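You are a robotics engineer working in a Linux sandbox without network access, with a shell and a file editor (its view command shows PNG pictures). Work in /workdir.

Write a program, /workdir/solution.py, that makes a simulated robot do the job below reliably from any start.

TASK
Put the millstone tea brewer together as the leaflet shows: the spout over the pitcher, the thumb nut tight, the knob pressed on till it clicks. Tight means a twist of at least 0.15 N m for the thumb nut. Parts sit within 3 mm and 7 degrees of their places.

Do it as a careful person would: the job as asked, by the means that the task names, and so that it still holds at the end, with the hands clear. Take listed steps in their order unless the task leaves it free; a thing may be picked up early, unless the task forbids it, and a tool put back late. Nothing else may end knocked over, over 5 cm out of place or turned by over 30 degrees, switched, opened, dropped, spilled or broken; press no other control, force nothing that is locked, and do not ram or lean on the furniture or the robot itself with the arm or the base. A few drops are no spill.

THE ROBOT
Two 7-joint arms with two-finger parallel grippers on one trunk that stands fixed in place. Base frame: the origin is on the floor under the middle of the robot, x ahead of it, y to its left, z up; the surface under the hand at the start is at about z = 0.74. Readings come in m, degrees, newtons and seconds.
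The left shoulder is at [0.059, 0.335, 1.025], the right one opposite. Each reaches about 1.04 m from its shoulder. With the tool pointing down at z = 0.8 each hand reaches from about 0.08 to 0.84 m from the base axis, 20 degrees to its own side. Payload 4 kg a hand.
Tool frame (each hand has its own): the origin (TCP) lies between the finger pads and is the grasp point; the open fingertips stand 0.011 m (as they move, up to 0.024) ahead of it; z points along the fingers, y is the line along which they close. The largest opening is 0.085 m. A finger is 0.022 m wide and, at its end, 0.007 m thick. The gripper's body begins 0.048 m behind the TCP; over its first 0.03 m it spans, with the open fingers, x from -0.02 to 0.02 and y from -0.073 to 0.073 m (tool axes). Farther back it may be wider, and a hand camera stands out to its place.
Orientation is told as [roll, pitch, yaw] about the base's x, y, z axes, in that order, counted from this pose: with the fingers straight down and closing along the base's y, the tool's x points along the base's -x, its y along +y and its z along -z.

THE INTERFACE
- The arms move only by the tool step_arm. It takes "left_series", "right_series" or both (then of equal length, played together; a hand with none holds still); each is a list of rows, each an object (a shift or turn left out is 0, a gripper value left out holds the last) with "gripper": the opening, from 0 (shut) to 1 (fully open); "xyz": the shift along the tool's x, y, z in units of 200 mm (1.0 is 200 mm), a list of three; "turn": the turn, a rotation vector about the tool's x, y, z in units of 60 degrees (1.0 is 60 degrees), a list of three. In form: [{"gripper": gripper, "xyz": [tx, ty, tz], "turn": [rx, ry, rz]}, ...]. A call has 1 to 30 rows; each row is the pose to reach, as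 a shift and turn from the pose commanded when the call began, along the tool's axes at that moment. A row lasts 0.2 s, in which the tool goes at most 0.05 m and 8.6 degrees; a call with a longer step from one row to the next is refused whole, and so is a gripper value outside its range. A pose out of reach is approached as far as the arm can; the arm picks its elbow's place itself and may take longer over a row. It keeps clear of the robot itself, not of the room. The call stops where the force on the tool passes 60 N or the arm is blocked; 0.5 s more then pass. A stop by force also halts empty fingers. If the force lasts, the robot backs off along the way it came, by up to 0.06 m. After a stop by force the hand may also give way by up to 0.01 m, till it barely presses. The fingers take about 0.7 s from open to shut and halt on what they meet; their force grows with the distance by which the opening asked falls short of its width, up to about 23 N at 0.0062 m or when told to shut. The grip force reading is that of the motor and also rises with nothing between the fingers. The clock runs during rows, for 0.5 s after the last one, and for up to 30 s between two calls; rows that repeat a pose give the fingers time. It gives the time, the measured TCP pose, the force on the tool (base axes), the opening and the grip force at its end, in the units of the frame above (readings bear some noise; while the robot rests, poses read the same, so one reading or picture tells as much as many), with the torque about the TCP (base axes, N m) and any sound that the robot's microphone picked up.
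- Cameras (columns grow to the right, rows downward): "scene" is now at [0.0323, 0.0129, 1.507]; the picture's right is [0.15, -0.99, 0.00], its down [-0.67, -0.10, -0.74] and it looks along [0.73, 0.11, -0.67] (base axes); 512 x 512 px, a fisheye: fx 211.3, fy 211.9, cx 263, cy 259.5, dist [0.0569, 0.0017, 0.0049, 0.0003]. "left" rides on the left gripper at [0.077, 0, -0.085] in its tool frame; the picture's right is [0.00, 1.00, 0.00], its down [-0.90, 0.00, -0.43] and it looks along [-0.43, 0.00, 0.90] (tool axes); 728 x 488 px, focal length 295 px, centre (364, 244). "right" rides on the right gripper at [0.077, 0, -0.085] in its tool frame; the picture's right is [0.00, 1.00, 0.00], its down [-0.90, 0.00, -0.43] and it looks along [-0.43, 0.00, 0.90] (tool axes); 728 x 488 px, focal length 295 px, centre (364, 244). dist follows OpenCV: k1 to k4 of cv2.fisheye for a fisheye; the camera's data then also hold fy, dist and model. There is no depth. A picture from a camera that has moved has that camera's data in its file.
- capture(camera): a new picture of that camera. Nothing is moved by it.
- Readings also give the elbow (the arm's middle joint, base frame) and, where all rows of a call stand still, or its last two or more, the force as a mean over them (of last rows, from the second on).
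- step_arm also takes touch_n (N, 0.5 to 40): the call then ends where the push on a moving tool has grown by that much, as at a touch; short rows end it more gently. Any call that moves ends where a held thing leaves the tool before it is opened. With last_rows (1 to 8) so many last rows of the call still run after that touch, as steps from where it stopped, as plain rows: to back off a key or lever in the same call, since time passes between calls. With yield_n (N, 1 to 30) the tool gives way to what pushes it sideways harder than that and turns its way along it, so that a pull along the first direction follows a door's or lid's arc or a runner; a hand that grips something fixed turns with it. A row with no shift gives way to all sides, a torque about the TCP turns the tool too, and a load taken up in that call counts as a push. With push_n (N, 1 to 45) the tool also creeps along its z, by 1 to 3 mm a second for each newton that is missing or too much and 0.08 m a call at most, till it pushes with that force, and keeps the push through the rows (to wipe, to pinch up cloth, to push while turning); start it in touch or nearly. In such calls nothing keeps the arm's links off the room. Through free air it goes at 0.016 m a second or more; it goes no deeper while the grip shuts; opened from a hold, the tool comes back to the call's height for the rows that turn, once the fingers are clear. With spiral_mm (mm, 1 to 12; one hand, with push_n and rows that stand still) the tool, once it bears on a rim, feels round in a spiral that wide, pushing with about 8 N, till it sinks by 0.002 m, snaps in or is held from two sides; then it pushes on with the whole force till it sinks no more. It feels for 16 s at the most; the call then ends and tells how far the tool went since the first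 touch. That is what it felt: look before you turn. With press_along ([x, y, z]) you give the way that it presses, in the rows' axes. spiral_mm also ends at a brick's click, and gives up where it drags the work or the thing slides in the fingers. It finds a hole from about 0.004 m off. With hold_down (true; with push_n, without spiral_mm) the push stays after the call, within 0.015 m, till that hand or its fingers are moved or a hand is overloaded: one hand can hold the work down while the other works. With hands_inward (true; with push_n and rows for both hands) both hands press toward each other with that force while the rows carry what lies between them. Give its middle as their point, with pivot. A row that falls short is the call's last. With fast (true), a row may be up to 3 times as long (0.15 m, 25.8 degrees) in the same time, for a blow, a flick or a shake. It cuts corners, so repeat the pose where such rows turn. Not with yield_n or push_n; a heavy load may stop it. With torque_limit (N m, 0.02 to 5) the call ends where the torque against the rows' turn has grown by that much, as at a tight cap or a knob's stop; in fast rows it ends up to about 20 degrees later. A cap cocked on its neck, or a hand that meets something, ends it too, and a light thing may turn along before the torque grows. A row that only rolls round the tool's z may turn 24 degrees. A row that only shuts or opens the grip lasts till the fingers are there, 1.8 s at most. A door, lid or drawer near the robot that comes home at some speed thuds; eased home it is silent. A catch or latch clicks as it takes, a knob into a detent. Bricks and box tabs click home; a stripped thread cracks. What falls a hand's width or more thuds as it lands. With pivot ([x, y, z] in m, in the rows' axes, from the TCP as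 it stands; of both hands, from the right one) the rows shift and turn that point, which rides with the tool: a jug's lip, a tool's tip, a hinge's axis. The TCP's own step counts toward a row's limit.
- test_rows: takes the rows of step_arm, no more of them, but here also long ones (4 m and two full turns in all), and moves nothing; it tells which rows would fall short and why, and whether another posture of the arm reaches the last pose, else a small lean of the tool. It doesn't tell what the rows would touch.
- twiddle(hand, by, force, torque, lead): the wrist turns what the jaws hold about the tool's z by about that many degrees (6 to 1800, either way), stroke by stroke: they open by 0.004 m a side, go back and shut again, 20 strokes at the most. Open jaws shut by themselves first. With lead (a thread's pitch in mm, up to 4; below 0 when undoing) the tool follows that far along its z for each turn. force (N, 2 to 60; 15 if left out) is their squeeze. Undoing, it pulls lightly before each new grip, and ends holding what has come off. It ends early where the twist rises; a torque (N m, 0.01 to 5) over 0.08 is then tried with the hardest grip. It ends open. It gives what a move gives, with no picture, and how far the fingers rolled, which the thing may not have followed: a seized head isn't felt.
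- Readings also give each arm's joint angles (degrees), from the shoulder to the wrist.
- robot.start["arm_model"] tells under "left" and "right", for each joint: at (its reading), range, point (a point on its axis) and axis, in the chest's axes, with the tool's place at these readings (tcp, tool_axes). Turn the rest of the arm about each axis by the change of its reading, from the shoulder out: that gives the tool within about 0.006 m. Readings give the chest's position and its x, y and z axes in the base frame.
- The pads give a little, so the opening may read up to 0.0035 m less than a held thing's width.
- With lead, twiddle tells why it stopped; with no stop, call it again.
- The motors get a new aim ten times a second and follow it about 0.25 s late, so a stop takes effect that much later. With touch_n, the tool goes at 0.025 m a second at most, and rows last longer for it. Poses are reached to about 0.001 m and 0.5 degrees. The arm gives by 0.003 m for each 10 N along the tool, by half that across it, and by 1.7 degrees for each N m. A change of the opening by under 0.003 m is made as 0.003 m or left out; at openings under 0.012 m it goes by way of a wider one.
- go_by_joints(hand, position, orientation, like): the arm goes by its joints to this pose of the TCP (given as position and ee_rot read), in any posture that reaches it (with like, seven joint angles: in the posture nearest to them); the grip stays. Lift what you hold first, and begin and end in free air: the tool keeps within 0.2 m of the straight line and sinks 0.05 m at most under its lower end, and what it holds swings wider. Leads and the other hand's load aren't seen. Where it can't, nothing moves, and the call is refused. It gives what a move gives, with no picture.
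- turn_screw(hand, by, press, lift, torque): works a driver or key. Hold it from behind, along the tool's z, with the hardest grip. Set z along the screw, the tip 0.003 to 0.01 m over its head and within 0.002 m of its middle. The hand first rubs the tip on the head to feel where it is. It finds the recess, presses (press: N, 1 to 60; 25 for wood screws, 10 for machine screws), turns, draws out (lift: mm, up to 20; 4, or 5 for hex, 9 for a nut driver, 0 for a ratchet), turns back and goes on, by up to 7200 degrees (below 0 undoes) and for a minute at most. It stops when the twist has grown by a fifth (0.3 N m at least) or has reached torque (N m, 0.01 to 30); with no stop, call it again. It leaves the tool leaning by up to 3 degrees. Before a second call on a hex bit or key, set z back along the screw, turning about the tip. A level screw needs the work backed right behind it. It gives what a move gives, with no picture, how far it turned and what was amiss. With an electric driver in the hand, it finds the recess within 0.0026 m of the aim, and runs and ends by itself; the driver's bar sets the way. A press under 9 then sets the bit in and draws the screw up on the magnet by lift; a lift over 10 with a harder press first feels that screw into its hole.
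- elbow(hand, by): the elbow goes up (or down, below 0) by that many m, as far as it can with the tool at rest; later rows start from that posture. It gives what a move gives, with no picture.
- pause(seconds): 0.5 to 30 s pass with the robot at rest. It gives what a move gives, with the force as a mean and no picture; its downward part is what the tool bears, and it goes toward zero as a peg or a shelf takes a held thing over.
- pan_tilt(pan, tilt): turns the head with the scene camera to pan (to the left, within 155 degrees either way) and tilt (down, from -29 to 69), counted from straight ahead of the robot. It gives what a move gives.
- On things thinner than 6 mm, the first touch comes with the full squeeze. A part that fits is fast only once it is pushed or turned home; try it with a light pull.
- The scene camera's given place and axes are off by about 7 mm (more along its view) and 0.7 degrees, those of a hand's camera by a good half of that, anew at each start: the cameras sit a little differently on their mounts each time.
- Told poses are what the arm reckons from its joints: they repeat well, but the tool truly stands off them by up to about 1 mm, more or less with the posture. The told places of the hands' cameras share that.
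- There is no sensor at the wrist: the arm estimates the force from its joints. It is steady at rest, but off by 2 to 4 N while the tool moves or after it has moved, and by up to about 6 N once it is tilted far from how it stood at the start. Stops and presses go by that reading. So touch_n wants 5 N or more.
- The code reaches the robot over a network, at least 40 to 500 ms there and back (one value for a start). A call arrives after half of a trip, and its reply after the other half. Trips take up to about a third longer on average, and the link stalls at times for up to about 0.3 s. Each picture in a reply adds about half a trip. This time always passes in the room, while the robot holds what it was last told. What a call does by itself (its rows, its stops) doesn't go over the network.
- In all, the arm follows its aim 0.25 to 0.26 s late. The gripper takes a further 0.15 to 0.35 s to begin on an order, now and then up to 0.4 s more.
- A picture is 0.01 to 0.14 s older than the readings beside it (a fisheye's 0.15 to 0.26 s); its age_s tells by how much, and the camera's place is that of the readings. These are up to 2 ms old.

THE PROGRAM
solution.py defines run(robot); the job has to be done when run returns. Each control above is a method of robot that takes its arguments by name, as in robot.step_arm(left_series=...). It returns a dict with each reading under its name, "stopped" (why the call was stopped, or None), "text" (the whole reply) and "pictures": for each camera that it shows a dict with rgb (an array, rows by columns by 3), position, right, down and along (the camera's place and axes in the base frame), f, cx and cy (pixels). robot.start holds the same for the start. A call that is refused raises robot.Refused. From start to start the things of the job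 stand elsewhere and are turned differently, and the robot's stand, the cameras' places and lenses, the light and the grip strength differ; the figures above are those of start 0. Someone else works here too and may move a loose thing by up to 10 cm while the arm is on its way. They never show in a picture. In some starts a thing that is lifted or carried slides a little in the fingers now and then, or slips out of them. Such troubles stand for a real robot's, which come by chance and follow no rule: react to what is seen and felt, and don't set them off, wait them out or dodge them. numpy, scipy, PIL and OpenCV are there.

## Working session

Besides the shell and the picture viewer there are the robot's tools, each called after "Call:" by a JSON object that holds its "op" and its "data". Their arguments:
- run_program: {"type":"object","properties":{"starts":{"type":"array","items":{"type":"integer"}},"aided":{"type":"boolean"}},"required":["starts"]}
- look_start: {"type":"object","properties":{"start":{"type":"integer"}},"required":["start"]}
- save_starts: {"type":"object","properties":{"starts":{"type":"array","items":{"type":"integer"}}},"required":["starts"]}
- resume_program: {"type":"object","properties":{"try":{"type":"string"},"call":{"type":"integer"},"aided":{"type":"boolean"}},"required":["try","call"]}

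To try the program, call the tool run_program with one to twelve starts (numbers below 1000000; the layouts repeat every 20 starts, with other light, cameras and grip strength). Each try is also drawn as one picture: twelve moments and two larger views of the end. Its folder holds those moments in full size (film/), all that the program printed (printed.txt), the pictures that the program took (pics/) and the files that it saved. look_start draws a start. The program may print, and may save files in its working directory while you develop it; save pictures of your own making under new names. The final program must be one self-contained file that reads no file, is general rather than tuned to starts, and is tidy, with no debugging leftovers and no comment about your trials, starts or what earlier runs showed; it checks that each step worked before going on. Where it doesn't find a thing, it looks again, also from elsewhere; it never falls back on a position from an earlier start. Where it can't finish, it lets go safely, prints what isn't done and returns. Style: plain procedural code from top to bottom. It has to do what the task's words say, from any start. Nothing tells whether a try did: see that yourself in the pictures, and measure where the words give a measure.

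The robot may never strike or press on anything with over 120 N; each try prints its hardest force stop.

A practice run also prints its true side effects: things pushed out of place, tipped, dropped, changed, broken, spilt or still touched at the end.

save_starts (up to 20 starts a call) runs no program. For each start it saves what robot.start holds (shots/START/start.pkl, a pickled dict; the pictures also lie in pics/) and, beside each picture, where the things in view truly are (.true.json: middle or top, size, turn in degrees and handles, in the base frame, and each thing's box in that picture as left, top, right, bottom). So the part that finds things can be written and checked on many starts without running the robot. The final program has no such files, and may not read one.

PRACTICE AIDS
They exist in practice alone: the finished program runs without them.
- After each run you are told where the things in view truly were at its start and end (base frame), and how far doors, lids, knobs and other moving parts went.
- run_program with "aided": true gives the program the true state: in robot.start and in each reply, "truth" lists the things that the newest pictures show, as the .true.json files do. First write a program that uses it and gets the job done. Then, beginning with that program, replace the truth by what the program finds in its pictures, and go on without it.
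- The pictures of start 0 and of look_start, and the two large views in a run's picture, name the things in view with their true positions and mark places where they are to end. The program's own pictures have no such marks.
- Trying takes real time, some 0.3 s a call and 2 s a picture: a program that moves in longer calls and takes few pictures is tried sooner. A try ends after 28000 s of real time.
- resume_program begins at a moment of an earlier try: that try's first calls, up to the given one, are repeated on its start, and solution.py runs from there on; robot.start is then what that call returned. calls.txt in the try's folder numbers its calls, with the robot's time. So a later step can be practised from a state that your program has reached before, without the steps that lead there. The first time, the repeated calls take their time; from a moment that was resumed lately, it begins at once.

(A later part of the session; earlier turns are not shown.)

```bash
cd /workdir && wc -l src/*.py && cat src/40_motion.py src/50_survey.py
```

```text
  261 src/10_shapes.py
  273 src/20_vision.py
  306 src/30_find.py
  288 src/40_motion.py
  188 src/50_survey.py
  271 src/60_handle.py
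  284 src/70_place.py
 1871 total


# ---------------------------------------------------------------- moving the arms

DOWN = np.diag([-1.0, 1.0, -1.0, 1.0])
SIDE = {"left": 1, "right": -1}
FULL_OPENING = 85.0
HIGH = 1090.0
UPPER_ARM, FOREARM, WRIST_LENGTH, ARM_REACH = 421.0, 314.0, 310.0, 724.0
WRIST_MIDDLE = 173.0


class Trouble(Exception):
    """A step did not work."""


class Stuck(Exception):
    """The job can't be finished."""


def call(control, **arguments):
    """Runs one of the robot's controls and keeps its readings."""
    try:
        reply = getattr(WORLD["robot"], control)(**arguments)
    except WORLD["robot"].Refused as refusal:
        raise Trouble(f"{control} was refused: {refusal}") from refusal
    if "left_position" in reply:
        WORLD["last"] = reply
    if "snap" in reply["text"] or "click" in reply["text"]:
        WORLD["clicked"] = True
    return reply


def tool_of(hand):
    roll, pitch, yaw = WORLD["last"][hand + "_ee_rot"]
    return pose(*1000 * np.array(WORLD["last"][hand + "_position"]), yaw, pitch, roll) @ DOWN


def width_of(hand):
    return 1000 * WORLD["last"][hand + "_grip_width"]


def held_pose(hand):
    return tool_of(hand) @ WORLD["load"][hand]["grip"]


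def lose(name, fallen=False):
    """Notes that a part has to be looked for, and whether it may have tumbled."""
    WORLD["lost"][name] = WORLD["things"].pop(name), fallen


def note_fall(hand):
    name = WORLD["load"][hand]["name"]
    WORLD["lost"][name] = held_pose(hand), True
    del WORLD["load"][hand]


def upright(x, y, z, yaw):
    """The tool pose with the fingers straight down."""
    return pose(x, y, z, yaw) @ DOWN


def look(hand):
    call("pause", seconds=0.5)
    picture = call("capture", camera=hand)["pictures"][hand]
    return make_view(picture, hand, tool_of(hand), width_of(hand), WORLD["load"].get(hand))


def row_for(start, goal):
    shift, turn = offset(start, goal).reshape(2, 3) @ start[:3, :3]
    return {"xyz": (shift / 200).tolist(), "turn": (turn / 60).tolist()}


def follow(hand, poses, openings=None, **options):
    """Moves through the poses, one a row. Returns the last reply; a stop ends the way."""
    for first in range(0, len(poses), 24):
        start = tool_of(hand)
        rows = [row_for(start, goal) for goal in poses[first:first + 24]]
        for row, width in zip(rows, (openings or [])[first:]):
            row["gripper"], WORLD["shut"][hand] = min(width / FULL_OPENING, 1.0), width == 0
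        reply = call("step_arm", **{hand + "_series": rows}, **options)
        load = WORLD["load"].get(hand)
        if load and ("left the tool" in reply["text"] or width_of(hand) < 0.7 * load["width"]):
            note_fall(hand)
            raise Trouble(f"the {load['name']} slipped from the fingers")
        if reply["stopped"] or "out of reach" in reply["text"]:
            break
    return reply


def in_reach(hand, poses):
    """Whether the arm, from its present posture, can go through the poses."""
    rows = [row_for(tool_of(hand), goal) for goal in poses[::-max(3, len(poses) // 25 + 1)][::-1]]
    for before, row in zip(rows, rows[1:]):
        turn = np.array(row["turn"])
        if np.linalg.norm(turn - before["turn"]) > 3:
            row["turn"] = (turn - 6 * unit(turn)).tolist()
    return "fall short" not in call("test_rows", **{hand + "_series": rows})["text"]


def between(start, goal, step=30.0, yaw_turn=None):
    """Poses from start to goal, at most step mm and 7 degrees apart, turning about the vertical by yaw_turn."""
    yaw_turn = wrap(yaw_of(goal) - yaw_of(start)) if yaw_turn is None else yaw_turn
    spin = np.r_[np.zeros(5), yaw_turn]
    rest = offset(start, nudged(goal, -spin))
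    count = int(max(np.linalg.norm(rest[:3]) / step, (abs(yaw_turn) + np.linalg.norm(rest[3:])) / 7)) + 1
    return [nudged(nudged(start, rest * k / count), spin * k / count) for k in range(1, count + 1)]


def move(hand, goal, step=30.0, **options):
    return follow(hand, between(tool_of(hand), goal, step), **options)


def set_opening(hand, width):
    return follow(hand, [tool_of(hand)] * 2, [width] * 2)


def shoulder_of(hand):
    return np.array([59.0, 335.0 * SIDE[hand], 1025.0])


def bearing_of(hand, tool):
    x, y, _ = apply(tool, [0, 0, -WRIST_LENGTH]) - shoulder_of(hand)
    return np.degrees(np.arctan2(y, x))


def winding(hand, tool):
    """How far the wrist is wound from the middle of its range at this tool pose."""
    return wrap(yaw_of(tool) - bearing_of(hand, tool) - WRIST_MIDDLE * SIDE[hand])


def yaw_for(hand, x, y, wound):
    """The yaw at which the left wrist is wound that far over the point, or the right one as its mirror image."""
    return bearing_of(hand, upright(x, y, HIGH, 0)) + (WRIST_MIDDLE + wound) * SIDE[hand]


def winding_now(hand):
    by_joint = -SIDE[hand] * WORLD["last"][hand + "_joint angles"][6]
    return by_joint + wrap(winding(hand, tool_of(hand)) - by_joint)


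def angle_between(a, b, opposite):
    """The angle between the sides a and b of a triangle."""
    return np.degrees(np.arccos(np.clip((a ** 2 + b ** 2 - opposite ** 2) / (2 * a * b), -1, 1)))


def spare_reach(hand, tool):
    """By how many mm the tool pose lies within reach, with the wrist neither straight nor overbent, the elbow ahead."""
    to_wrist = apply(tool, [0, 0, -WRIST_LENGTH]) - shoulder_of(hand)
    span = np.linalg.norm(to_wrist)
    bend = np.degrees(np.arccos(to_wrist @ tool[:3, 2] / span)) - angle_between(span, FOREARM, UPPER_ARM)
    rise = np.degrees(np.arcsin(to_wrist[2] / span)) + angle_between(span, UPPER_ARM, FOREARM)
    return min(ARM_REACH - span, 3 * (span - 240), 4 * (bend - 3), 5 * (108 - bend), 3 * (95 - rise))


def obstacles(things, without=None):
    """Points on everything that the hand has to keep off."""
    clouds = [apply(where, SHAPES[name]["cloud"]) for name, where in things.items() if name != without]
    return np.vstack(clouds + WORLD["scenery"])


def clearance(tool, boxes, cloud):
    """The least distance between boxes that ride with the tool and a cloud of points, up to 50 mm."""
    boxes, points = np.array(boxes, float), apply(inverse(tool), cloud)
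    low, high = boxes[:, 0::2], boxes[:, 1::2]
    points = points[np.all((points > low.min(0) - 50) & (points < high.max(0) + 50), axis=1), None]
    gaps = np.maximum(low - points, points - high)
    return (np.linalg.norm(np.maximum(gaps, 0), axis=2) + np.minimum(gaps.max(2), 0)).min(initial=50.0)


def lowest(tool, boxes):
    return tool[2, 3] + (np.reshape(boxes, (-1, 3, 2)) * tool[2, :3, None]).min(2).sum(1).min()


def hand_boxes(width, load=None):
    boxes = finger_boxes(width) + PALM_BOXES + WRIST_BOXES
    if load:
        points = apply(load["grip"], SHAPES[load["name"]]["hull"])
        boxes.append(np.c_[points.min(0), points.max(0)].ravel())
    return boxes


def can_stand(hand, tool, boxes, cloud, margin=13.0):
    return (spare_reach(hand, tool) > margin - 15 and lowest(tool, boxes) > TABLE + margin
            and clearance(tool, boxes, cloud) > margin)


def tracks(hand, goal, step):
    """Ways to the goal as seen from above: straight, or with the turn made on the spot, ever nearer to the robot."""
    start = tool_of(hand)
    turn = winding(hand, goal) + bearing_of(hand, goal) - winding_now(hand) - bearing_of(hand, start)
    yield [start] + between(start, goal, step, turn)
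    for back in (0, 70, 140):
        via = (start[:3, 3] + goal[:3, 3]) / 2 - back * WORLD["facing"][:3, 0]
        a, b = (pose(*(via - m[:3, 3])) @ m for m in (start, goal))
        yield [start] + between(start, a, step) + between(a, b, step, turn) + between(b, goal, step)


def heights_along(hand, track, boxes, cloud, margin):
    """Heights that clear everything along a track, rising first and sinking last. A load is kept low."""
    ends, needed = (track[0][2, 3], track[-1][2, 3]), []
    for tool in track:
        levels = np.arange(min(ends) if hand in WORLD["load"] else tool[2, 3], max(HIGH, *ends) + 20, 8)
        levels = [*levels, *np.arange(levels[0], min(ends), -8)]
        needed.append(next((z for z in levels if can_stand(hand, at_height(tool, z), boxes, cloud, margin)), np.inf))
    needed = np.max([needed, [ends[0]] + needed[:-1], needed[1:] + [ends[1]]], axis=0)
    return np.minimum(np.maximum.accumulate(needed), np.maximum.accumulate(needed[::-1])[::-1])


def route(hand, goal, boxes):
    """The lowest clear way to the goal that the arm can follow, or None."""
    cloud, step = obstacles(WORLD["things"]), 20.0 if hand in WORLD["load"] else 35.0
    for margin in (12, 4):
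        options = [(heights_along(hand, track, boxes, cloud, margin), track) for track in tracks(hand, goal, step)]
        for heights, track in sorted(options, key=lambda option: option[0].max() + 3 * len(option[1])):
            if heights.max() < np.inf:
                stops = [track[0], *map(at_height, track, heights), goal]
                way = [m for a, b in zip(stops, stops[1:]) if np.abs(offset(a, b)).max() > 0.01
                       for m in between(a, b, 1.3 * step)] or [goal]
                if in_reach(hand, way):
                    return way
    return None


def backed(tool, rise):
    """The tool pose drawn back along the fingers till it has risen that much; more steeply if they lie flat."""
    return at_height(tool @ pose(z=rise / min(tool[2, 2], -0.5)), tool[2, 3] + rise)


def back_out(hand):
    """Draws a leaning hand back till nothing hangs over it or its load."""
    tool, cloud = tool_of(hand), obstacles(WORLD["things"])
    boxes = hand_boxes(width_of(hand), WORLD["load"].get(hand))
    for rise in range(0, 130, 10):
        if all(clearance(raised(backed(tool, rise), z), boxes, cloud) > 5 for z in range(10, 160, 10)):
            break
    if rise and tilt_of(tool) < 172:
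        move(hand, backed(tool, rise), 8)


def try_travel(hand, goal, opening=None):
    """Takes the hand and its load to the goal, setting its opening on the way. False if there is no clear way."""
    make_room(hand)
    back_out(hand)
    width = max(width_of(hand), 0)
    boxes = hand_boxes(width, WORLD["load"].get(hand)) + finger_boxes(width if opening is None else opening)
    way = route(hand, goal, boxes)
    if way is None:
        return False
    early = sum(apart(m, tool_of(hand)) < 0.01 for m in way[:-1])
    reply = follow(hand, way, None if opening is None else [width] * early + [opening] * (len(way) - early))
    if reply["stopped"] or np.abs(offset(tool_of(hand), goal)).max() > 6:
        raise Trouble(f"the {hand} hand did not arrive: {reply['stopped'] or 'out of reach'}")
    return True


def travel(hand, goal, opening=None):
    if not try_travel(hand, goal, opening):
        raise Trouble(f"the {hand} hand has no clear way")


def rest_poses(hand):
    """Tool poses beside the robot, those well clear of the wall first."""
    poses = [pose(*shoulder_of(hand)[:2], yaw=bearing * SIDE[hand]) @ upright(out, 0, z, 60 * SIDE[hand])
             for out, z, bearing in [(320, 960, 60), (300, 950, 80), (400, 1000, 50)]]
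    return sorted(poses, key=lambda tool: -clearance(tool, hand_boxes(FULL_OPENING), obstacles({})))


def make_room(hand):
    """Only one hand is over the table at a time: the other goes to rest at its side."""
    other = WORLD["working"]
    if other not in (hand, None) and not any(try_travel(other, tool) for tool in rest_poses(other)):
        raise Trouble(f"the {other} hand can't make room")
    WORLD["working"] = hand


def viewpoint(point, height, yaw, behind=30.0):
    """The tool pose, that high over a point, whose camera stands that far short of the point."""
    return upright(*point[:2], point[2] + height, yaw) @ pose(x=behind - 77)


def look_from(hand, tools, opening=None, margin=13.0):
    """The view from the first of these tool poses that the hand can get to, in a list; empty if there is none."""
    boxes, cloud = hand_boxes(opening or width_of(hand), WORLD["load"].get(hand)), obstacles(WORLD["things"])
    for tool in islice((t for t in tools if can_stand(hand, t, boxes, cloud, margin)), 0, 9, 4):
        if try_travel(hand, tool, opening):
            return [look(hand)]
    return []


# ---------------------------------------------------------------- looking over the table

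PARTS = ("pillar", "pitcher", "cup", "bed", "washer", "nut", "bowl", "basket", "lid", "handle", "knob")


def area_round(where, reach):
    x, y = where[:2, 3]
    return max(x - reach, WORK_AREA[0]), min(x + reach, WORK_AREA[1]), y - reach, y + reach


def loose_parts():
    held = [load["name"] for load in WORLD["load"].values()]
    return [name for name in PARTS if name not in WORLD["done"] + held]


def find_base():
    """Looks down from above the leaflet's top till the base and the leaflet's plane are found."""
    views = []
    for hand in HANDS:
        move(hand, at_height(tool_of(hand), HIGH - 20))
    for spots in ([("right", 450, -250), ("left", 450, 200), ("left", 400, 0)],
                  [("left", 330, 100), ("left", 520, 300), ("left", 400, 420), ("right", 480, -50)]):
        for hand, x, y in spots:
            travel(hand, upright(x, y, HIGH, yaw_for(hand, x, y, -150)))
            views.append(look(hand))
        base, sure = find_slab(views, "base", WORK_AREA)
        if sure > 0.45:
            break
    else:
        raise Trouble("the base is not in sight")
    leaflet, _ = find_leaflet(views, base)
    face = [(-4, y, z) for y in np.arange(-700, 500, 10) for z in np.linspace(0, LEAFLET_LENGTH + 6, 30)]
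    wall = [(10, y, z) for y in np.arange(-1000, 1000, 40) for z in np.arange(-280, 480, 40)]
    WORLD["scenery"] += [apply(leaflet, face), apply(leaflet @ pose(z=LEAFLET_LENGTH, pitch=-LEAFLET_LEAN), wall)]
    WORLD.update(leaflet=leaflet, facing=pose(*base[:3, 3], yaw_of(leaflet)))
    WORLD["things"]["base"] = base
    return views


def look_over(hand, spots, height=190.0):
    """A view of each spot (a point, and how far the wrist is wound), or from as near to it as the arm gets."""
    views = []
    for spot, wound in spots:
        inward = unit(np.array([380 - spot[0], 100 * SIDE[hand] - spot[1], 0]))
        points = [spot + pull * inward for pull in range(0, 300, 20)]
        tools = (viewpoint(point, height + lift, yaw_for(hand, *point[:2], wound), behind=60)
                 for point in points for lift in (0, 40, 80))
        views += look_from(hand, tools, FULL_OPENING, 25)
    return views


def look_round(hand, where, height):
    """Views of one place from four sides, beginning with the nearer end of the wrist's range."""
    windings = (-140, -55, 30, 115)[::1 if winding_now(hand) * SIDE[hand] < 0 else -1]
    return look_over(hand, [(where[:3, 3], wound) for wound in windings], height)


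def tour(hand):
    """Views of the base and what stands round it, from several sides. A camera's first tour calibrates it."""
    stops = (-60, 180, -150), (-60, 0, -145), (-60, -220, -110), (-30, -220, -30), (-70, -60, 45), (-50, 120, 100)
    views = look_over(hand, [(apply(WORLD["facing"], [x, y * SIDE[hand], 0]), wound) for x, y, wound in stops])
    if hand not in WORLD["calibrated"]:
        calibrate(hand, views, WORLD["things"])
        WORLD["calibrated"].add(hand)
    return views


def note_clutter(views):
    """Adds the coloured boxes that are no part of the brewer to what the hands keep off."""
    points = plan_points(area_round(WORLD["facing"], 560), TABLE + 30, 8.0)
    points = points[plan_colour(views, points, "vivid") > 0.6]
    for name, where in WORLD["things"].items():
        points = points[np.linalg.norm(points[:, :2] - where[:2, 3], axis=1) > SHAPES[name]["radius"] + 30]
    WORLD["scenery"] += [points + [0, 0, 14], points - [0, 0, 10]]
    WORLD["clutter"] = points


def survey():
    """Finds the base, the leaflet, the holder and the parts, and calibrates the left camera on them."""
    things, high_views = WORLD["things"], find_base()
    views = tour("left") + [view for view in high_views if view["hand"] == "left"]
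    area = area_round(things["base"], 400)
    holder, sure = find_slab(views, "holder", area)
    if sure > 0.45:
        things["holder"] = refine(views, "holder", holder, STANDING, {})
    find_parts(views, PARTS, area)
    calibrate("left", views, things)
    missing = [name for name in PARTS if name not in things]
    if missing:
        find_parts(views + tour("right"), missing, area_round(things["base"], 480))
    note_clutter(views + [view for view in high_views if view["hand"] == "right"])
    spread = cv2.convexHull(np.float32([where[:2, 3] for where in things.values()]))
    WORLD["spots"] = [p for p in plan_points(area, TABLE, 15.0).reshape(-1, 3)
                      if cv2.pointPolygonTest(spread, tuple(p[:2]), False) > 0]


def is_gone(view, name, where):
    """Whether the view should show the thing there, and doesn't."""
    things = WORLD["things"]
    if len(outline(view, name, where, things)[0]) < 80 or apart(where, camera_of(view)) > 300:
        return False
    return support([view], name, search([view], name, [where], level_grid(3, 1.5), things), things) < 0.2


def note_changes(views):
    """Loses the loose parts that most of the views miss, and tells which."""
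    things = WORLD["things"]
    gone = [name for name in loose_parts()
            if name in things and sum(is_gone(view, name, things[name]) for view in views) > len(views) / 3]
    for name in gone:
        lose(name)
    return gone


def expect_no_change(views):
    gone = note_changes(views)
    if gone:
        raise Trouble(f"the {gone[0]} is not where it was")


def find_in_seat(views, name):
    """Enters a part that has dropped right into its seat. False if it hasn't."""
    if FITS[name]["on"] in ["base"] + WORLD["done"]:
        seat, miss = misfit(views, name)
        if miss is not None and belief(views, name, nudged(seat, miss), WORLD["things"]) > 0.55:
            WORLD["things"][name] = nudged(seat, miss)
    return name in WORLD["things"]


def seek(name):
    """Looks for a part round its last place, then over the whole table, with one hand and then the other."""
    things, views = WORLD["things"], []
    was, fallen = WORLD["lost"].pop(name, (WORLD["facing"], False))
    near, far = sorted(HANDS, key=lambda hand: hand != WORLD["working"])
    for hand, everywhere in (near, False), (near, True), (far, True):
        views += tour(hand) if everywhere else look_round(hand, at_height(was, TABLE), 215)
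        area = area_round(things["base"], 450) if everywhere else area_round(was, 174)
        note_changes(views)
        if fallen and find_in_seat(views, name):
            break
        find_parts(views, [name], area)
        if name in things and (not fallen or confirm(hand, name)):
            break
        find_fallen(views, name, area, 0.25)
        if name in things and confirm(hand, name):
            break
    if name == "nut" and name in things and things[name][:3, 2] @ was[:3, 2] < -0.2:
        things[name] = turned_over(name, things[name])


def confirm(hand, name):
    """Looks from close by how a part lies that may have tumbled. False if it isn't there after all."""
    middle = middle_of(name, WORLD["things"][name])
    find_fallen(look_round(hand, middle, 115), name, area_round(middle, CELL / 2 - 1), 0.3)
    return name in WORLD["things"]


def follow_base():
    """Finds the base anew, and with it the parts that are mounted on it."""
    things, views = WORLD["things"], tour(WORLD["working"])
    found, _ = find_slab(views, "base", area_round(things["base"], 280))
    found = found @ pose(yaw=180 * (abs(wrap(yaw_of(found) - yaw_of(things["base"]))) > 90))
    found = refine(views, "base", found, STANDING, {}, reaches=(6, 4, 2, 1.5))
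    moved = {name: found @ inverse(things["base"]) @ things[name] for name in ["base"] + WORLD["done"]}
    if support(views, "base", found, moved) > 0.45:
        things.update(moved)
    note_changes(views)


def find_what_moved(needed):
    if WORLD.pop("base moved", False):
        follow_base()
    if needed not in WORLD["things"]:
        seek(needed)
    for name in list(WORLD["lost"]):
        seek(name)
    if needed not in WORLD["things"]:
        raise Stuck(f"the {needed} is nowhere in sight")


def begin(robot):
    for shape in SHAPES.values():
        prepare_shape(shape)
    WORLD.update(robot=robot, last=robot.start, mount={hand: np.eye(4) for hand in HANDS}, calibrated=set(),
                 things={}, lost={}, load={}, scenery=[np.zeros((0, 3))], facing=np.eye(4), working=None, done=[],
                 shut=dict.fromkeys(HANDS, False))
```

```bash
cd /workdir && cat src/60_handle.py
```

```text
# ---------------------------------------------------------------- choosing grasps

# For each part: what it goes on, its seat there, how deep it enters, how high on it the fingertips go,
# and its width between the pads. "girths" are the heights at which leaning fingers can take it, "wall" is
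# the radius of a wall that it is taken by, "shun" the angle that the pads keep from its lip, spout or lug,
# and "proud" how high it rests before it is screwed or pressed home.
FITS = {
    "pillar": dict(on="base", seat=pose(SOCKET_X, 0, 8), depth=10, tips=52, width=41.0, girths=[71, 13]),
    "pitcher": dict(on="base", seat=pose(PITCHER_X, 0, 14, -90), depth=4, tips=14, width=48.6, girths=[22], shun=45),
    "cup": dict(on="base", seat=pose(CUP_X, 0, 14), depth=4, tips=12, width=47.6, girths=[26]),
    "bed": dict(on="pillar", seat=pose(z=74), depth=22, tips=8, width=5.6, girths=[], wall=43.5, shun=60),
    "washer": dict(on="bed", seat=pose(z=6), depth=16, tips=0.8, width=28.7, girths=[3.5]),
    "nut": dict(on="washer", seat=pose(z=5), depth=11, tips=2, width=25.7, girths=[9], proud=6.1),
    "bowl": dict(on="nut", seat=pose(z=-5, yaw=180), depth=18, tips=36, width=59.7, girths=[42, 26, 12], shun=50),
    "basket": dict(on="bowl", seat=pose(z=34), depth=28, tips=29.3, width=56.2, girths=[33]),
    "lid": dict(on="basket", seat=pose(z=30), depth=7.5, tips=8.5, width=57.5, girths=[11.5]),
    "handle": dict(on="bowl", seat=pose(LUG_X, 0, 40), depth=13.7, tips=32, width=14.2, girths=[43]),
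    "knob": dict(on="lid", seat=pose(z=16), depth=8, tips=6, width=19.6, girths=[13.5], proud=1.2),
}
PLAY, LEAST_PLAY, LIFT = 18.0, 6.0, 16.0

# Where on the pads a part may be held: how far to the side of their middle, and how far behind their tips.
HOLDS = [(0, 10), (0, 4), (3, 3), (-3, 3), (7.5, 4), (-7.5, 4), (8.5, 1.5), (-8.5, 1.5)]


def seat_of(name, things=None):
    """Where a part belongs. The base sets which way the parts face; the handle goes where the bowl's lug is."""
    things, on = things or WORLD["things"], FITS[name]["on"]
    return pose(*things[on][:3, 3], yaw_of(things["bowl" if name == "handle" else "base"])) @ FITS[name]["seat"]


def obstacles_at_turn_of(name):
    """What the hand will have to keep off once all earlier parts are in place."""
    things = dict(WORLD["things"])
    for earlier in PARTS[:PARTS.index(name)]:
        things[earlier] = seat_of(earlier, things)
    return obstacles(things, name)


def straight_grasps(name):
    """Tool poses, in the part's frame, by which it is taken along its axis."""
    fit = FITS[name]
    z, wall = fit["tips"] + reach_of_tips(fit["width"]), fit.get("wall", 0)
    options = [pose(yaw=yaw) @ upright(0, y, z, 0) for yaw in range(0, 360, 10) for y in {-wall, wall}]
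    return [g for g in options if abs(g[0, 1]) <= np.cos(np.radians(fit.get("shun", 0))) + 1e-6 or g[0, 3] < -1]


def leaning_grasps(name, where):
    """Tool poses, in the part's frame, that lean any way with the fingers closing across its axis; and their risks."""
    fit, heading = FITS[name], np.degrees(np.arctan2(where[1, 2], where[0, 2]))
    lying, options = 6 < tilt_of(where) < 174, []
    for (x, bite), z, yaw, lean, spin in product(HOLDS, fit["girths"], range(0, 360, 180 if lying else 20),
                                                 range(-66, 67, 11), (0, 12, -12, 25, -25) if lying else [0]):
        tool = pose(*apply(where, [0, 0, z]), heading + yaw, lean) @ DOWN @ pose(x, 0, bite - reach_of_tips(fit["width"]))
        risk = 11 + abs(x) + 24 / bite + abs(spin) / 2 + abs(z - fit["girths"][0]) / 4
        options.append((pose(yaw=spin) @ inverse(where) @ tool, risk))
    boxes = hand_boxes(fit["width"] + 7)
    return [(grasp, risk) for grasp, risk in options if clearance(grasp, boxes, SHAPES[name]["cloud"]) > 1.5]


def merit(hand, tool, width, cloud):
    """How well the hand can work at this pose; -inf where it can't."""
    boxes, wound = hand_boxes(width), abs(winding(hand, tool))
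    spare = min(spare_reach(hand, tool), spare_reach(hand, backed(tool, 70)))
    if spare < 0 or wound > 160 or lowest(tool, boxes) < TABLE + 0.5:
        return -np.inf
    cloud = cloud[cloud[:, 2] > lowest(tool, boxes)]
    room = clearance(tool, boxes, cloud)
    if room < 1.5 or any(clearance(m, boxes, cloud) < 1 for m in (raised(tool, LIFT), backed(tool, 40))):
        return -np.inf
    return min(room, 20) + min(room, 8) + min(spare, 50) / 4 - max(0, wound - 120) / 4


def plan_mounting(name):
    """The best hand and grasp for taking the part to its seat, and the turn at which it goes there; or None."""
    where, cloud, width = WORLD["things"][name], obstacles(WORLD["things"], name), FITS[name]["width"]
    best, best_score, known = None, -np.inf, {}
    for hand, grasp in product(HANDS, straight_grasps(name)):
        taking = favour(hand, where @ grasp) + merit(hand, where @ grasp, width + PLAY, cloud)
        for yaw in range(0, 360, SHAPES[name]["period"] or 10) if taking > -np.inf else ():
            tool = seat_of(name) @ pose(yaw=yaw) @ grasp
            key = hand, tuple(np.round(tool, 2).ravel())
            if key not in known:
                known[key] = merit(hand, tool, width + 10, cloud) - abs(winding(hand, tool)) / 100
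            score = taking + known[key] - abs(winding(hand, tool) - winding(hand, where @ grasp)) / 40
            if score > best_score:
                best, best_score = (hand, grasp, pose(yaw=yaw)), score
    return best


def favour(hand, tool):
    """A bonus for the hand that is at work, and a penalty for a grasp like one that has been tried in vain."""
    tries = sum(other == hand and np.abs(offset(tool, tried)).max() < 25 for other, tried in WORLD["tried"])
    return 3 * (hand == WORLD["working"]) + 6 * (hand in WORLD["calibrated"]) - 12 * tries


def footings(name, grasp):
    """The ways in which a part held so can be let go on the table: upright, on its side, upside down."""
    places = []
    for tilt, drop in (0, 1.5), (85, 7), (-85, 7), (180, 1.5):
        attitude = nudged(pose(), np.r_[0, 0, 0, tilt * unit(grasp[:3, 1] * [1, 1, 0])])
        foot = apply(attitude, SHAPES[name]["hull"])[:, 2].min()
        fingers = lowest(attitude @ grasp, hand_boxes(FITS[name]["width"]))
        if tilt_of(attitude @ grasp) > 105 and foot - fingers < drop:
            places.append(pose(*-middle_of(name, attitude)[:2, 3], TABLE - min(foot, fingers)) @ attitude)
    return places


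def plan_moving(name):
    """The best hand and grasp for moving the part to a free spot and righting it; or None."""
    where, cloud, width = WORLD["things"][name], obstacles(WORLD["things"], name), FITS[name]["width"]
    options = [(grasp @ pose(x=x), tilt_of(where) / 4 + 2.5 * abs(x))
               for x in (0, 4, -4, 8, -8) for grasp in straight_grasps(name) if x == 0 or "wall" not in FITS[name]]
    best, best_score = None, -np.inf
    for hand, (grasp, risk) in product(HANDS, options + leaning_grasps(name, where)):
        tool = where @ grasp
        score = favour(hand, tool) + merit(hand, tool, width + LEAST_PLAY, cloud) - risk
        if score > best_score and lowest(tool, hand_boxes(width)) > TABLE + 0.4:
            score -= min(map(tilt_of, footings(name, grasp)), default=np.inf) / 2
            if score > best_score:
                best, best_score = (hand, grasp), score
    return best


def is_in_the_way(name):
    """Whether a loose part lies on the base, or will be hard to get at once the earlier parts are in place."""
    where, cloud = WORLD["things"][name], obstacles_at_turn_of(name)
    x, y, _ = apply(inverse(WORLD["things"]["base"]) @ where, SHAPES[name]["hull"]).T
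    if np.any((np.abs(x) < 106) & (np.abs(y) < 46)):
        return True
    return tilt_of(where) > 6 or all(merit(hand, where @ grasp, FITS[name]["width"] + PLAY, cloud) < 20
                                     for hand, grasp in product(HANDS, straight_grasps(name)))


# ---------------------------------------------------------------- taking parts

def view_from_above(hand, hover, opening=None):
    """A view with the camera nearly over what lies under the hover pose, if the hand can stand there."""
    tools = (raised(hover @ pose(x=-back), lift) for back in (60, 40, 20, 0) for lift in range(0, 120, 15))
    return look_from(hand, tools, opening)


def view_from_hover(hand, hover, opening=None):
    """A view from the hover pose, or from as much higher as it takes to be clear."""
    views = look_from(hand, (raised(hover, lift) for lift in range(0, 100, 10)), opening)
    if not views:
        travel(hand, hover, opening)
    return views or [look(hand)]


def relocate(views, name):
    """Measures a thing anew near its last place. False if it isn't there."""
    things = WORLD["things"]
    was, period = things[name], SHAPES[name]["period"]
    where = search(views, name, [was], level_grid(4, 0.8), things)
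    slack = (5, 5, 0.2, 0.01, 0.01, 3 if period or tilt_of(was) > 6 else 0.01)
    where = best_fit(views, name, turns_within(where, 10 * bool(period), 2.5), slack, things, reaches=(2.5, 1.5))
    where = with_lip_found(views, name, where)
    dbg('relocate', name, where, support(views, name, where, things), offset(was, where)[[0,1,5]], te(name, where))
    if support(views, name, where, things) < 0.35 or is_gone(views[-1], name, where):
        return False
    things[name] = at_height(where, was[2, 3])
    return True


def fit_in_hand(view, name, grip, reaches=(3, 2, 1.5)):
    """The pose in the fingers that fits the picture best, near the given one."""
    tool = view["tool"]
    if "wall" in FITS[name]:
        guesses, slack = [tool @ pose(yaw=a) @ grip for a in (0, -2, 2, -4, 4)], (5, 5, 5, 5, 15, 10)
    elif "boxes" in SHAPES[name]:
        guesses, slack = turns_within(tool @ grip, 9, 3), (4, 4, 4, 5, 15, 5)
    else:
        guesses, slack = [tool @ grip], (3, 1, 3, 1, 15, 3 if SHAPES[name]["period"] else 0.01)
    return inverse(tool) @ best_fit([view], name, guesses, slack, {}, axes=tool[:3, :3], reaches=reaches)


def depth_of_grasp(tool, name):
    """How far the fingers reach below the top of the part."""
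    top = apply(WORLD["things"][name], SHAPES[name]["hull"])[:, 2].max()
    return top - lowest(tool, finger_boxes(FITS[name]["width"]))


def opening_for(tool, name):
    """How wide the fingers can be open round the part without nearing its neighbours."""
    cloud, width = obstacles(WORLD["things"], name), FITS[name]["width"]
    boxes = hand_boxes(width)
    return width + np.clip(1.2 * clearance(tool, boxes, cloud[cloud[:, 2] > lowest(tool, boxes)]), LEAST_PLAY, PLAY)


def reach_for(hand, name, grasp):
    """Looks at the part from close by and lowers the open fingers round it."""
    things = WORLD["things"]
    if hand not in WORLD["calibrated"]:
        tour(hand)
    tool = things[name] @ grasp
    depth, opening = depth_of_grasp(tool, name), opening_for(tool, name)
    WORLD["tried"].append((hand, tool))
    hover = upright(*backed(tool, depth + 18)[:3, 3], yaw_of(tool))
    views = view_from_above(hand, at_height(hover, max(hover[2, 3], TABLE + 130)), opening)
    expect_no_change(views)
    views += view_from_hover(hand, backed(tool, depth + 18), opening)
    expect_no_change(views[-1:])
    if not relocate(views, name):
        lose(name)
        raise Trouble(f"the {name} is not where it was")
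    tool = things[name] @ grasp
    move(hand, backed(tool, depth + 8), 15)
    if move(hand, backed(tool, 4), 5, touch_n=8)["stopped"]:
        raise Trouble(f"the fingers met something beside the {name}")
    move(hand, tool, 2)
    if np.abs(offset(tool_of(hand), tool)).max() > 3:
        raise Trouble(f"the {hand} hand does not get to the {name}")


def pick(hand, name, grasp):
    """Takes the part, notes how it sits in the fingers and lifts it a little."""
    things, fit = WORLD["things"], FITS[name]
    reach_for(hand, name, grasp)
    tool = things[name] @ grasp
    set_opening(hand, 0)
    if abs(width_of(hand) - fit["width"]) > 3.5:
        lose(name, fallen=True)
        raise Trouble(f"the fingers did not close on the {name}")
    view = look(hand)
    across = view["tool"][:3, 1]
    centred = pose(*across * offset(tool, view["tool"])[:3].dot(across)) @ things.pop(name)
    slack = (1, 1, 0.05, 0.05, 0.05, 2 if SHAPES[name]["period"] else 0.01)
    grip = inverse(view["tool"]) @ refine([view], name, centred, slack, {}, reaches=(3, 2))
    seen = fit_in_hand(view, name, grip)
    WORLD["load"][hand] = dict(name=name, grip=seen if "wall" in fit else grip, seen=seen, width=width_of(hand),
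                               exact=exactness([view], name, view["tool"] @ seen, {}))
    dbg('grip', name, width_of(hand), offset(inverse(grasp), grip), offset(grip, seen), WORLD["load"][hand]["exact"], tool)
    if move(hand, raised(tool_of(hand), LIFT), 8)["stopped"]:
        raise Trouble(f"the {name} did not come up with the hand")


def slid_grips(view, name, grip):
    """The likeliest poses to which the part may have slid or swung between the pads."""
    tool = view["tool"]
    pivot = tool @ pose(*apply(grip, [0, 0, FITS[name]["girths"][0]])) if FITS[name]["girths"] else tool
    swings = [*product((0, -5, 5, -10, 10), (0, -3, 3, -6, 6)), *product((-16, 16, -24, 24, -33, 33, -43, 43), [0])]
    shifts = np.array([x * tool[:3, 0] + z * tool[:3, 2] for x in range(-6, 7) for z in np.arange(-4, 18, 0.5)])
    guesses = [search([view], name, [pivot @ pose(pitch=pitch, roll=roll) @ inverse(pivot) @ tool @ grip], shifts, {}, 0.2)
               for pitch, roll in swings]
    guesses.sort(key=lambda guess: -support([view], name, guess, {}))
    return [fit_in_hand(view, name, inverse(tool) @ guess, (6, 4, 2, 1.5)) for guess in guesses[:10]]


def check_grip(hand, view):
    """Takes note if the part has slid in the fingers. One that has swung far has to be taken anew."""
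    load, tool = WORLD["load"][hand], view["tool"]
    name, before = load["name"], load["seen"]

    def exact(grip):
        return exactness([view], name, tool @ grip, {})

    seen = fit_in_hand(view, name, before)
    if exact(seen) < 0.8 * load["exact"]:
        slid = max(slid_grips(view, name, before), key=exact)
        dbg('SLIDE?', offset(before, slid), exact(slid), exact(seen))
        if exact(slid) > exact(seen) + 0.11:
            seen = slid
    then, now = (project(view, apply(tool @ grip, SHAPES[name]["hull"])) for grip in (before, seen))
    dbg('check', name, width_of(hand), offset(before, seen), np.linalg.norm(now - then, axis=1).max(), exact(before), exact(seen), te(name, tool @ load['grip']))
    if "wall" in FITS[name] or np.linalg.norm(now - then, axis=1).max() > 2.0:
        load.update(grip=seen @ inverse(before) @ load["grip"], seen=seen)
    if np.linalg.norm(offset(before, seen)[3:]) > 14:
        raise Trouble(f"the {name} has swung in the fingers")
```

```bash
cd /workdir && cat src/70_place.py; cat dev/t38.py; cat dev/ed.py; cat dev/mk.sh
```

```text
# ---------------------------------------------------------------- placing parts

def bring(hand, where, step, **options):
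    """Moves what the hand holds straight to that pose."""
    return move(hand, where @ inverse(WORLD["load"][hand]["grip"]), step, **options)


def draw_back(hand, name):
    """Opens the fingers a little and lifts them clear of the part."""
    set_opening(hand, max(width_of(hand), FITS[name]["width"] + 10))
    move(hand, backed(tool_of(hand), depth_of_grasp(tool_of(hand), name) + 22), 10)


def let_go(hand, where):
    name = WORLD["load"].pop(hand)["name"]
    WORLD["things"][name] = where
    draw_back(hand, name)


def free_place(hand):
    """A pose on the table for the held part, near by, with room round it now and later; upright if that can be."""
    load, here = WORLD["load"][hand], held_pose(hand)
    name, grasp = load["name"], inverse(load["grip"])
    cloud = np.vstack([obstacles(WORLD["things"]), obstacles_at_turn_of(name)])
    low = cloud[cloud[:, 2] < TABLE + 200]

    def appeal(spot):
        room = (np.linalg.norm(low[:, :2] - spot[:2], axis=1) - (low[:, 2] - TABLE) / 8).min() - SHAPES[name]["radius"]
        spare = min(spare_reach(h, upright(*spot[:2], TABLE + z, 0)) for h in HANDS for z in (30, 130))
        return min(room, 45) + 3 * min(room, 9) + min(spare, 20) / 4 - np.linalg.norm(spot[:2] - here[:2, 3]) / 25

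    def worth(place):
        tool = place @ grasp
        swing = abs(winding(hand, tool) - winding_now(hand))
        room = min(clearance(place, [SHAPES[name]["bounds"]], low), 0) * (tilt_of(place) > 6)
        return merit(hand, raised(tool, 3), width_of(hand) + 10, cloud) + 5 * room - swing / 30 - tilt_of(place)

    spots = sorted(((appeal(spot), *spot[:2]) for spot in WORLD["spots"]), reverse=True)
    options = [(rating, pose(x, y, yaw=yaw) @ rest) for rest in footings(name, grasp)[:2]
               for rating, x, y in spots[:30] + spots[30:120:4] for yaw in range(0, 360, 30)]
    scores = [rating / 2 + worth(place) for rating, place in options]
    if max(scores, default=-np.inf) == -np.inf:
        raise Trouble(f"there is no room to set the {name} down")
    return options[np.argmax(scores)][1]


def put_down(hand):
    """Sets the held part on a free spot of the table."""
    load, place = WORLD["load"][hand], free_place(hand)
    travel(hand, raised(place, 20) @ inverse(load["grip"]))
    check_grip(hand, look(hand))
    bring(hand, raised(place, 8), 8)
    bring(hand, raised(place, -1), 2, touch_n=6)
    let_go(hand, place)
    if tilt_of(place) > 6:
        lose(load["name"], fallen=True)


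def aim(hand, name, turn):
    """Carries the part over its seat, measures both and lines it up just above. Returns the seat."""
    fit, load = FITS[name], WORLD["load"][hand]
    hover = raised(seat_of(name) @ turn @ inverse(load["grip"]), fit["depth"] + 25)
    views = view_from_above(hand, hover) + view_from_hover(hand, hover)
    check_grip(hand, views[-1])
    if not relocate(views, fit["on"]):
        WORLD["base moved"] = True
        raise Trouble(f"the {fit['on']} is not where it was")
    seat = seat_of(name) @ turn
    if name in ("basket", "lid"):
        seat = pose(*np.clip(offset(seat, WORLD["things"]["nut"])[:2], -0.5, 0.5)) @ seat
    for gap in (10, 6, 3):
        bring(hand, raised(seat, fit["depth"] + gap), 8)
    return seat


def insert(hand, name, turn):
    """Lowers the part into its seat, feeling for it if it rests on the rim, and lets it go."""
    for _ in range(3):
        rest = raised(aim(hand, name, turn), FITS[name].get("proud", 0))
        bring(hand, raised(rest, -1), 3, touch_n=6)
        dbg('down', offset(rest, held_pose(hand)))
        if offset(rest, held_pose(hand))[2] > 1.5:
            follow(hand, [tool_of(hand)] * 3, push_n=7, spiral_mm=2.5)
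            dbg('spiral', offset(rest, held_pose(hand)))
        check_grip(hand, look(hand))
        miss = offset(rest, held_pose(hand))
        if miss[2] < 2.0:
            if name in ("pitcher", "bowl") and abs(miss[5]) > 1.5:
                bring(hand, rest, 2)
            return let_go(hand, rest @ inverse(turn))
        move(hand, raised(tool_of(hand), FITS[name]["depth"] + 10), 5)
    raise Trouble(f"the {name} does not go into its seat")


def screw_down(hand, grasp):
    """Runs the nut down the stud and tightens it to well over the twist asked for, twice."""
    if not WORLD["screwed"] and offset(seat_of("nut"), WORLD["things"]["nut"])[2] < 2.5:
        WORLD["things"]["nut"] = turned_over("nut", WORLD["things"]["nut"])
        raise Trouble("the nut slid down without catching the thread, so it is upside down")
    reach_for(hand, "nut", grasp)
    WORLD["screwed"] = True
    home, stops = seat_of("nut") @ grasp, 0
    for torque in [0.3] * 6 + [0.22] * 3:
        stopped = call("twiddle", hand=hand, by=700, force=20, torque=torque, lead=1.0)["stopped"] or ""
        stops = stops + 1 if "twist" in stopped else 0
        dbg('twiddle', offset(home, tool_of(hand)), stopped)
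        if stops == 2 or "nothing" in stopped:
            break
        move(hand, upright(*raised(home, 2)[:3, 3], yaw_of(tool_of(hand))))
    draw_back(hand, "nut")
    if stops < 2:
        raise Trouble("the nut does not come tight")


def press_home(hand, grasp):
    """Presses on the knob's top with the shut fingertips till it clicks."""
    where = WORLD["things"]["knob"]
    touching = upright(*apply(where, [0, 0, SHAPES["knob"]["height"] + reach_of_tips(0)]), yaw_of(where @ grasp))
    travel(hand, raised(touching, 20), 0)
    for force in (24, 32, 40):
        move(hand, raised(touching, 4), 8)
        move(hand, raised(touching, -4 - 0.35 * force), 1.2, touch_n=force)
        move(hand, raised(tool_of(hand), 30), 5)
        if WORLD["clicked"]:
            return
    raise Trouble("the knob did not click")


def misfit(views, name):
    """How a part truly sits, as a step from its seat; None if it isn't seen there."""
    things, period, seat = WORLD["things"], SHAPES[name]["period"], seat_of(name)
    heights = {3, 6, FITS[name]["depth"], FITS[name].get("proud", 0)}
    guesses = turns_within(seat, 12.5 * bool(period), 2.5) + [raised(seat, z) for z in heights]
    found = best_fit(views, name, guesses, (5, 5, 3, 3, 3, 5 if period else 0.01), things, reaches=(4, 2.5, 1.5))
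    found = with_lip_found(views, name, found)
    dbg('inspect', name, offset(seat, found), support(views, name, found, things), te(name, found))
    return (seat, offset(seat, found)) if support(views, name, found, things) > 0.4 else (seat, None)


def is_seated(miss, proud=0.0, leeway=1.0):
    if miss is None:
        return False
    x, y, z, roll, pitch, yaw = miss / leeway
    return np.hypot(x, y) < 2.7 and -2.7 < z < proud + 2.7 and np.hypot(roll, pitch) < 4.5 and abs(yaw) < 5.5


def inspect(hand, name, proud=0.0):
    """Looks whether a part that was let go sits in its seat, and notes its pose."""
    things = WORLD["things"]
    views = [look(hand)] + view_from_above(hand, tool_of(hand))
    seat, miss = misfit(views, name)
    if not is_seated(miss, proud):
        views = look_round(hand, seat, 110)
        seat, miss = misfit(views, name)
    if miss is None:
        lose(name, fallen=True)
        raise Trouble(f"the {name} is not in its seat")
    if not is_seated(miss, proud):
        things[name] = nudged(seat, miss)
        raise Trouble(f"the {name} does not sit right")
    things[name] = nudged(seat, [*miss[:2], np.clip(miss[2], 0, proud), 0, 0, miss[5]])
    relocate(views, name)


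# ---------------------------------------------------------------- the job

def set_aside(name):
    """Moves a part to a free spot and rights it as far as one grasp allows. False if no hand can take it."""
    choice, tumbled = plan_moving(name), tilt_of(WORLD["things"][name]) > 6
    if choice:
        pick(choice[0], name, choice[1])
        put_down(choice[0])
        if tumbled and name in WORLD["things"]:
            lose(name, fallen=True)
    return bool(choice)


def is_on_stud(name):
    x, y, z = offset(seat_of(name), WORLD["things"][name])[:3]
    return np.hypot(x, y) < 3 and z < FITS[name]["proud"] + 3.5


def advance(name):
    """Brings a part to its seat, or at least to where that can be done from."""
    things, proud = WORLD["things"], FITS[name].get("proud", 0)
    find_what_moved(name)
    for other in loose_parts():
        if other != name and other in things and other not in WORLD["set aside"] and is_in_the_way(other):
            WORLD["set aside"].add(other)
            set_aside(other)
            find_what_moved(name)
    choice = plan_mounting(name) if tilt_of(things[name]) < 6 else None
    if choice is None:
        if not set_aside(name):
            lose(name, fallen=True)
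            raise Trouble(f"no hand can take the {name} from where it is")
        return
    hand, grasp, turn = choice
    if not (proud and is_on_stud(name)):
        pick(hand, name, grasp)
        insert(hand, name, turn)
        inspect(hand, name, proud)
    if name == "nut":
        screw_down(hand, grasp)
    if name == "knob":
        press_home(hand, grasp)
    if proud:
        inspect(hand, name)
    WORLD["done"].append(name)


def lower_and_open(hand):
    """Lowers whatever is between the fingers till it rests on something, opens them and lifts them clear."""
    tool, width, cloud = tool_of(hand), max(width_of(hand), 0), obstacles(WORLD["things"])
    load = WORLD["load"].get(hand)
    if load:
        note_fall(hand)
    if WORLD["shut"][hand] and width > 2:
        steps = (raised(tool, -z) for z in range(4, 200, 4))
        way = list(takewhile(lambda m: can_stand(hand, m, hand_boxes(width), cloud, 2), steps))
        follow(hand, [tool] + way, touch_n=6)
    if WORLD["shut"][hand]:
        set_opening(hand, width + 12)
    back_out(hand)
    move(hand, at_height(tool_of(hand), np.clip(tool[2, 3] + 30, TABLE + 130, HIGH)), 10)


def recover():
    """After a step that went wrong: sets down what the hand still holds, and lifts it clear."""
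    hand = WORLD["working"]
    if hand in WORLD["load"]:
        try:
            return put_down(hand)
        except Trouble as trouble:
            print(trouble)
    lower_and_open(hand)


def mount(name):
    """Keeps at a part till it is in its seat."""
    WORLD.update({"tried": [], "set aside": set(), "screwed": False, "clicked": False})
    for _ in range(9):
        try:
            advance(name)
        except Trouble as trouble:
            print(f"{trouble}; trying again")
            recover()
        if name in WORLD["done"]:
            return
    raise Stuck(f"the {name} could not be placed")


def shifted_parts():
    """Looks round the finished brewer and tells which of the parts in sight no longer sit right."""
    hand = WORLD["working"]
    views = look_round(hand, WORLD["things"]["bed"] @ pose(x=40), 170)
    return [name for name in ("cup", "pitcher", "bed", "bowl", "lid", "handle", "knob")
            if not is_seated(misfit(views, name)[1], leeway=1.5)]


def run(robot):
    begin(robot)
    try:
        survey()
        for name in PARTS:
            mark(name)
            mount(name)
        for name in shifted_parts():
            WORLD["done"].remove(name)
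            if name in ("cup", "handle"):
                lose(name, fallen=True)
                mount(name)
    except (Trouble, Stuck) as trouble:
        print(f"Stopped: {trouble}")
    try:
        if WORLD["working"] in WORLD["load"]:
            lower_and_open(WORLD["working"])
        make_room(None)
    except Trouble as trouble:
        print(trouble)
    undone = [name for name in PARTS if name not in WORLD["done"]]
    print("Not done: " + ", ".join(undone) if undone else "The brewer is put together.")
exec(open('/workdir/dev/h.py').read())
L=load('runs/023_start12'); WORLD['tried']=[]; base=WORLD['things']['base']
for tilt in 180,88:
  for n in PARTS:
    w=pose(430,-150,0,30,tilt); w=raised(w,TABLE-apply(w,SHAPES[n]['hull'])[:,2].min()); WORLD['things']={'base':base,n:w}
    c=plan_moving(n); print(n,c and (round(180-tilt_of(w@c[1])),[(round(tilt_of(p)),round(180-tilt_of(p@c[1]))) for p in footings(n,c[1])][0]),end='; ')
  print()
def sub(f,*pairs):
    import glob
    f=glob.glob(f'/workdir/src/{f}*.py')[0] if '/' not in f else f
    s=open(f).read()
    for a,b in zip(pairs[::2],pairs[1::2]):
        assert s.count(a)==1,(s.count(a),a)
        s=s.replace(a,b)
    open(f,'w').write(s)
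def fn(f,name,text):
    import glob,re
    f=glob.glob(f'/workdir/src/{f}*.py')[0]
    s=open(f).read()
    m=re.search(r'^def '+name+r'\(.*?(?=\n\n\n|\n*\Z)',s,re.S|re.M); assert m,name
    s=s[:m.start()]+text.strip('\n')+s[m.end():] if text.strip() else s[:m.start()].rstrip('\n')+s[m.end():]
    open(f,'w').write(s)
#!/bin/bash
cd /workdir; cat src/*.py "$@" dev/hooks.py > solution.py && python3 -c "import ast;ast.parse(open('solution.py').read())"
```

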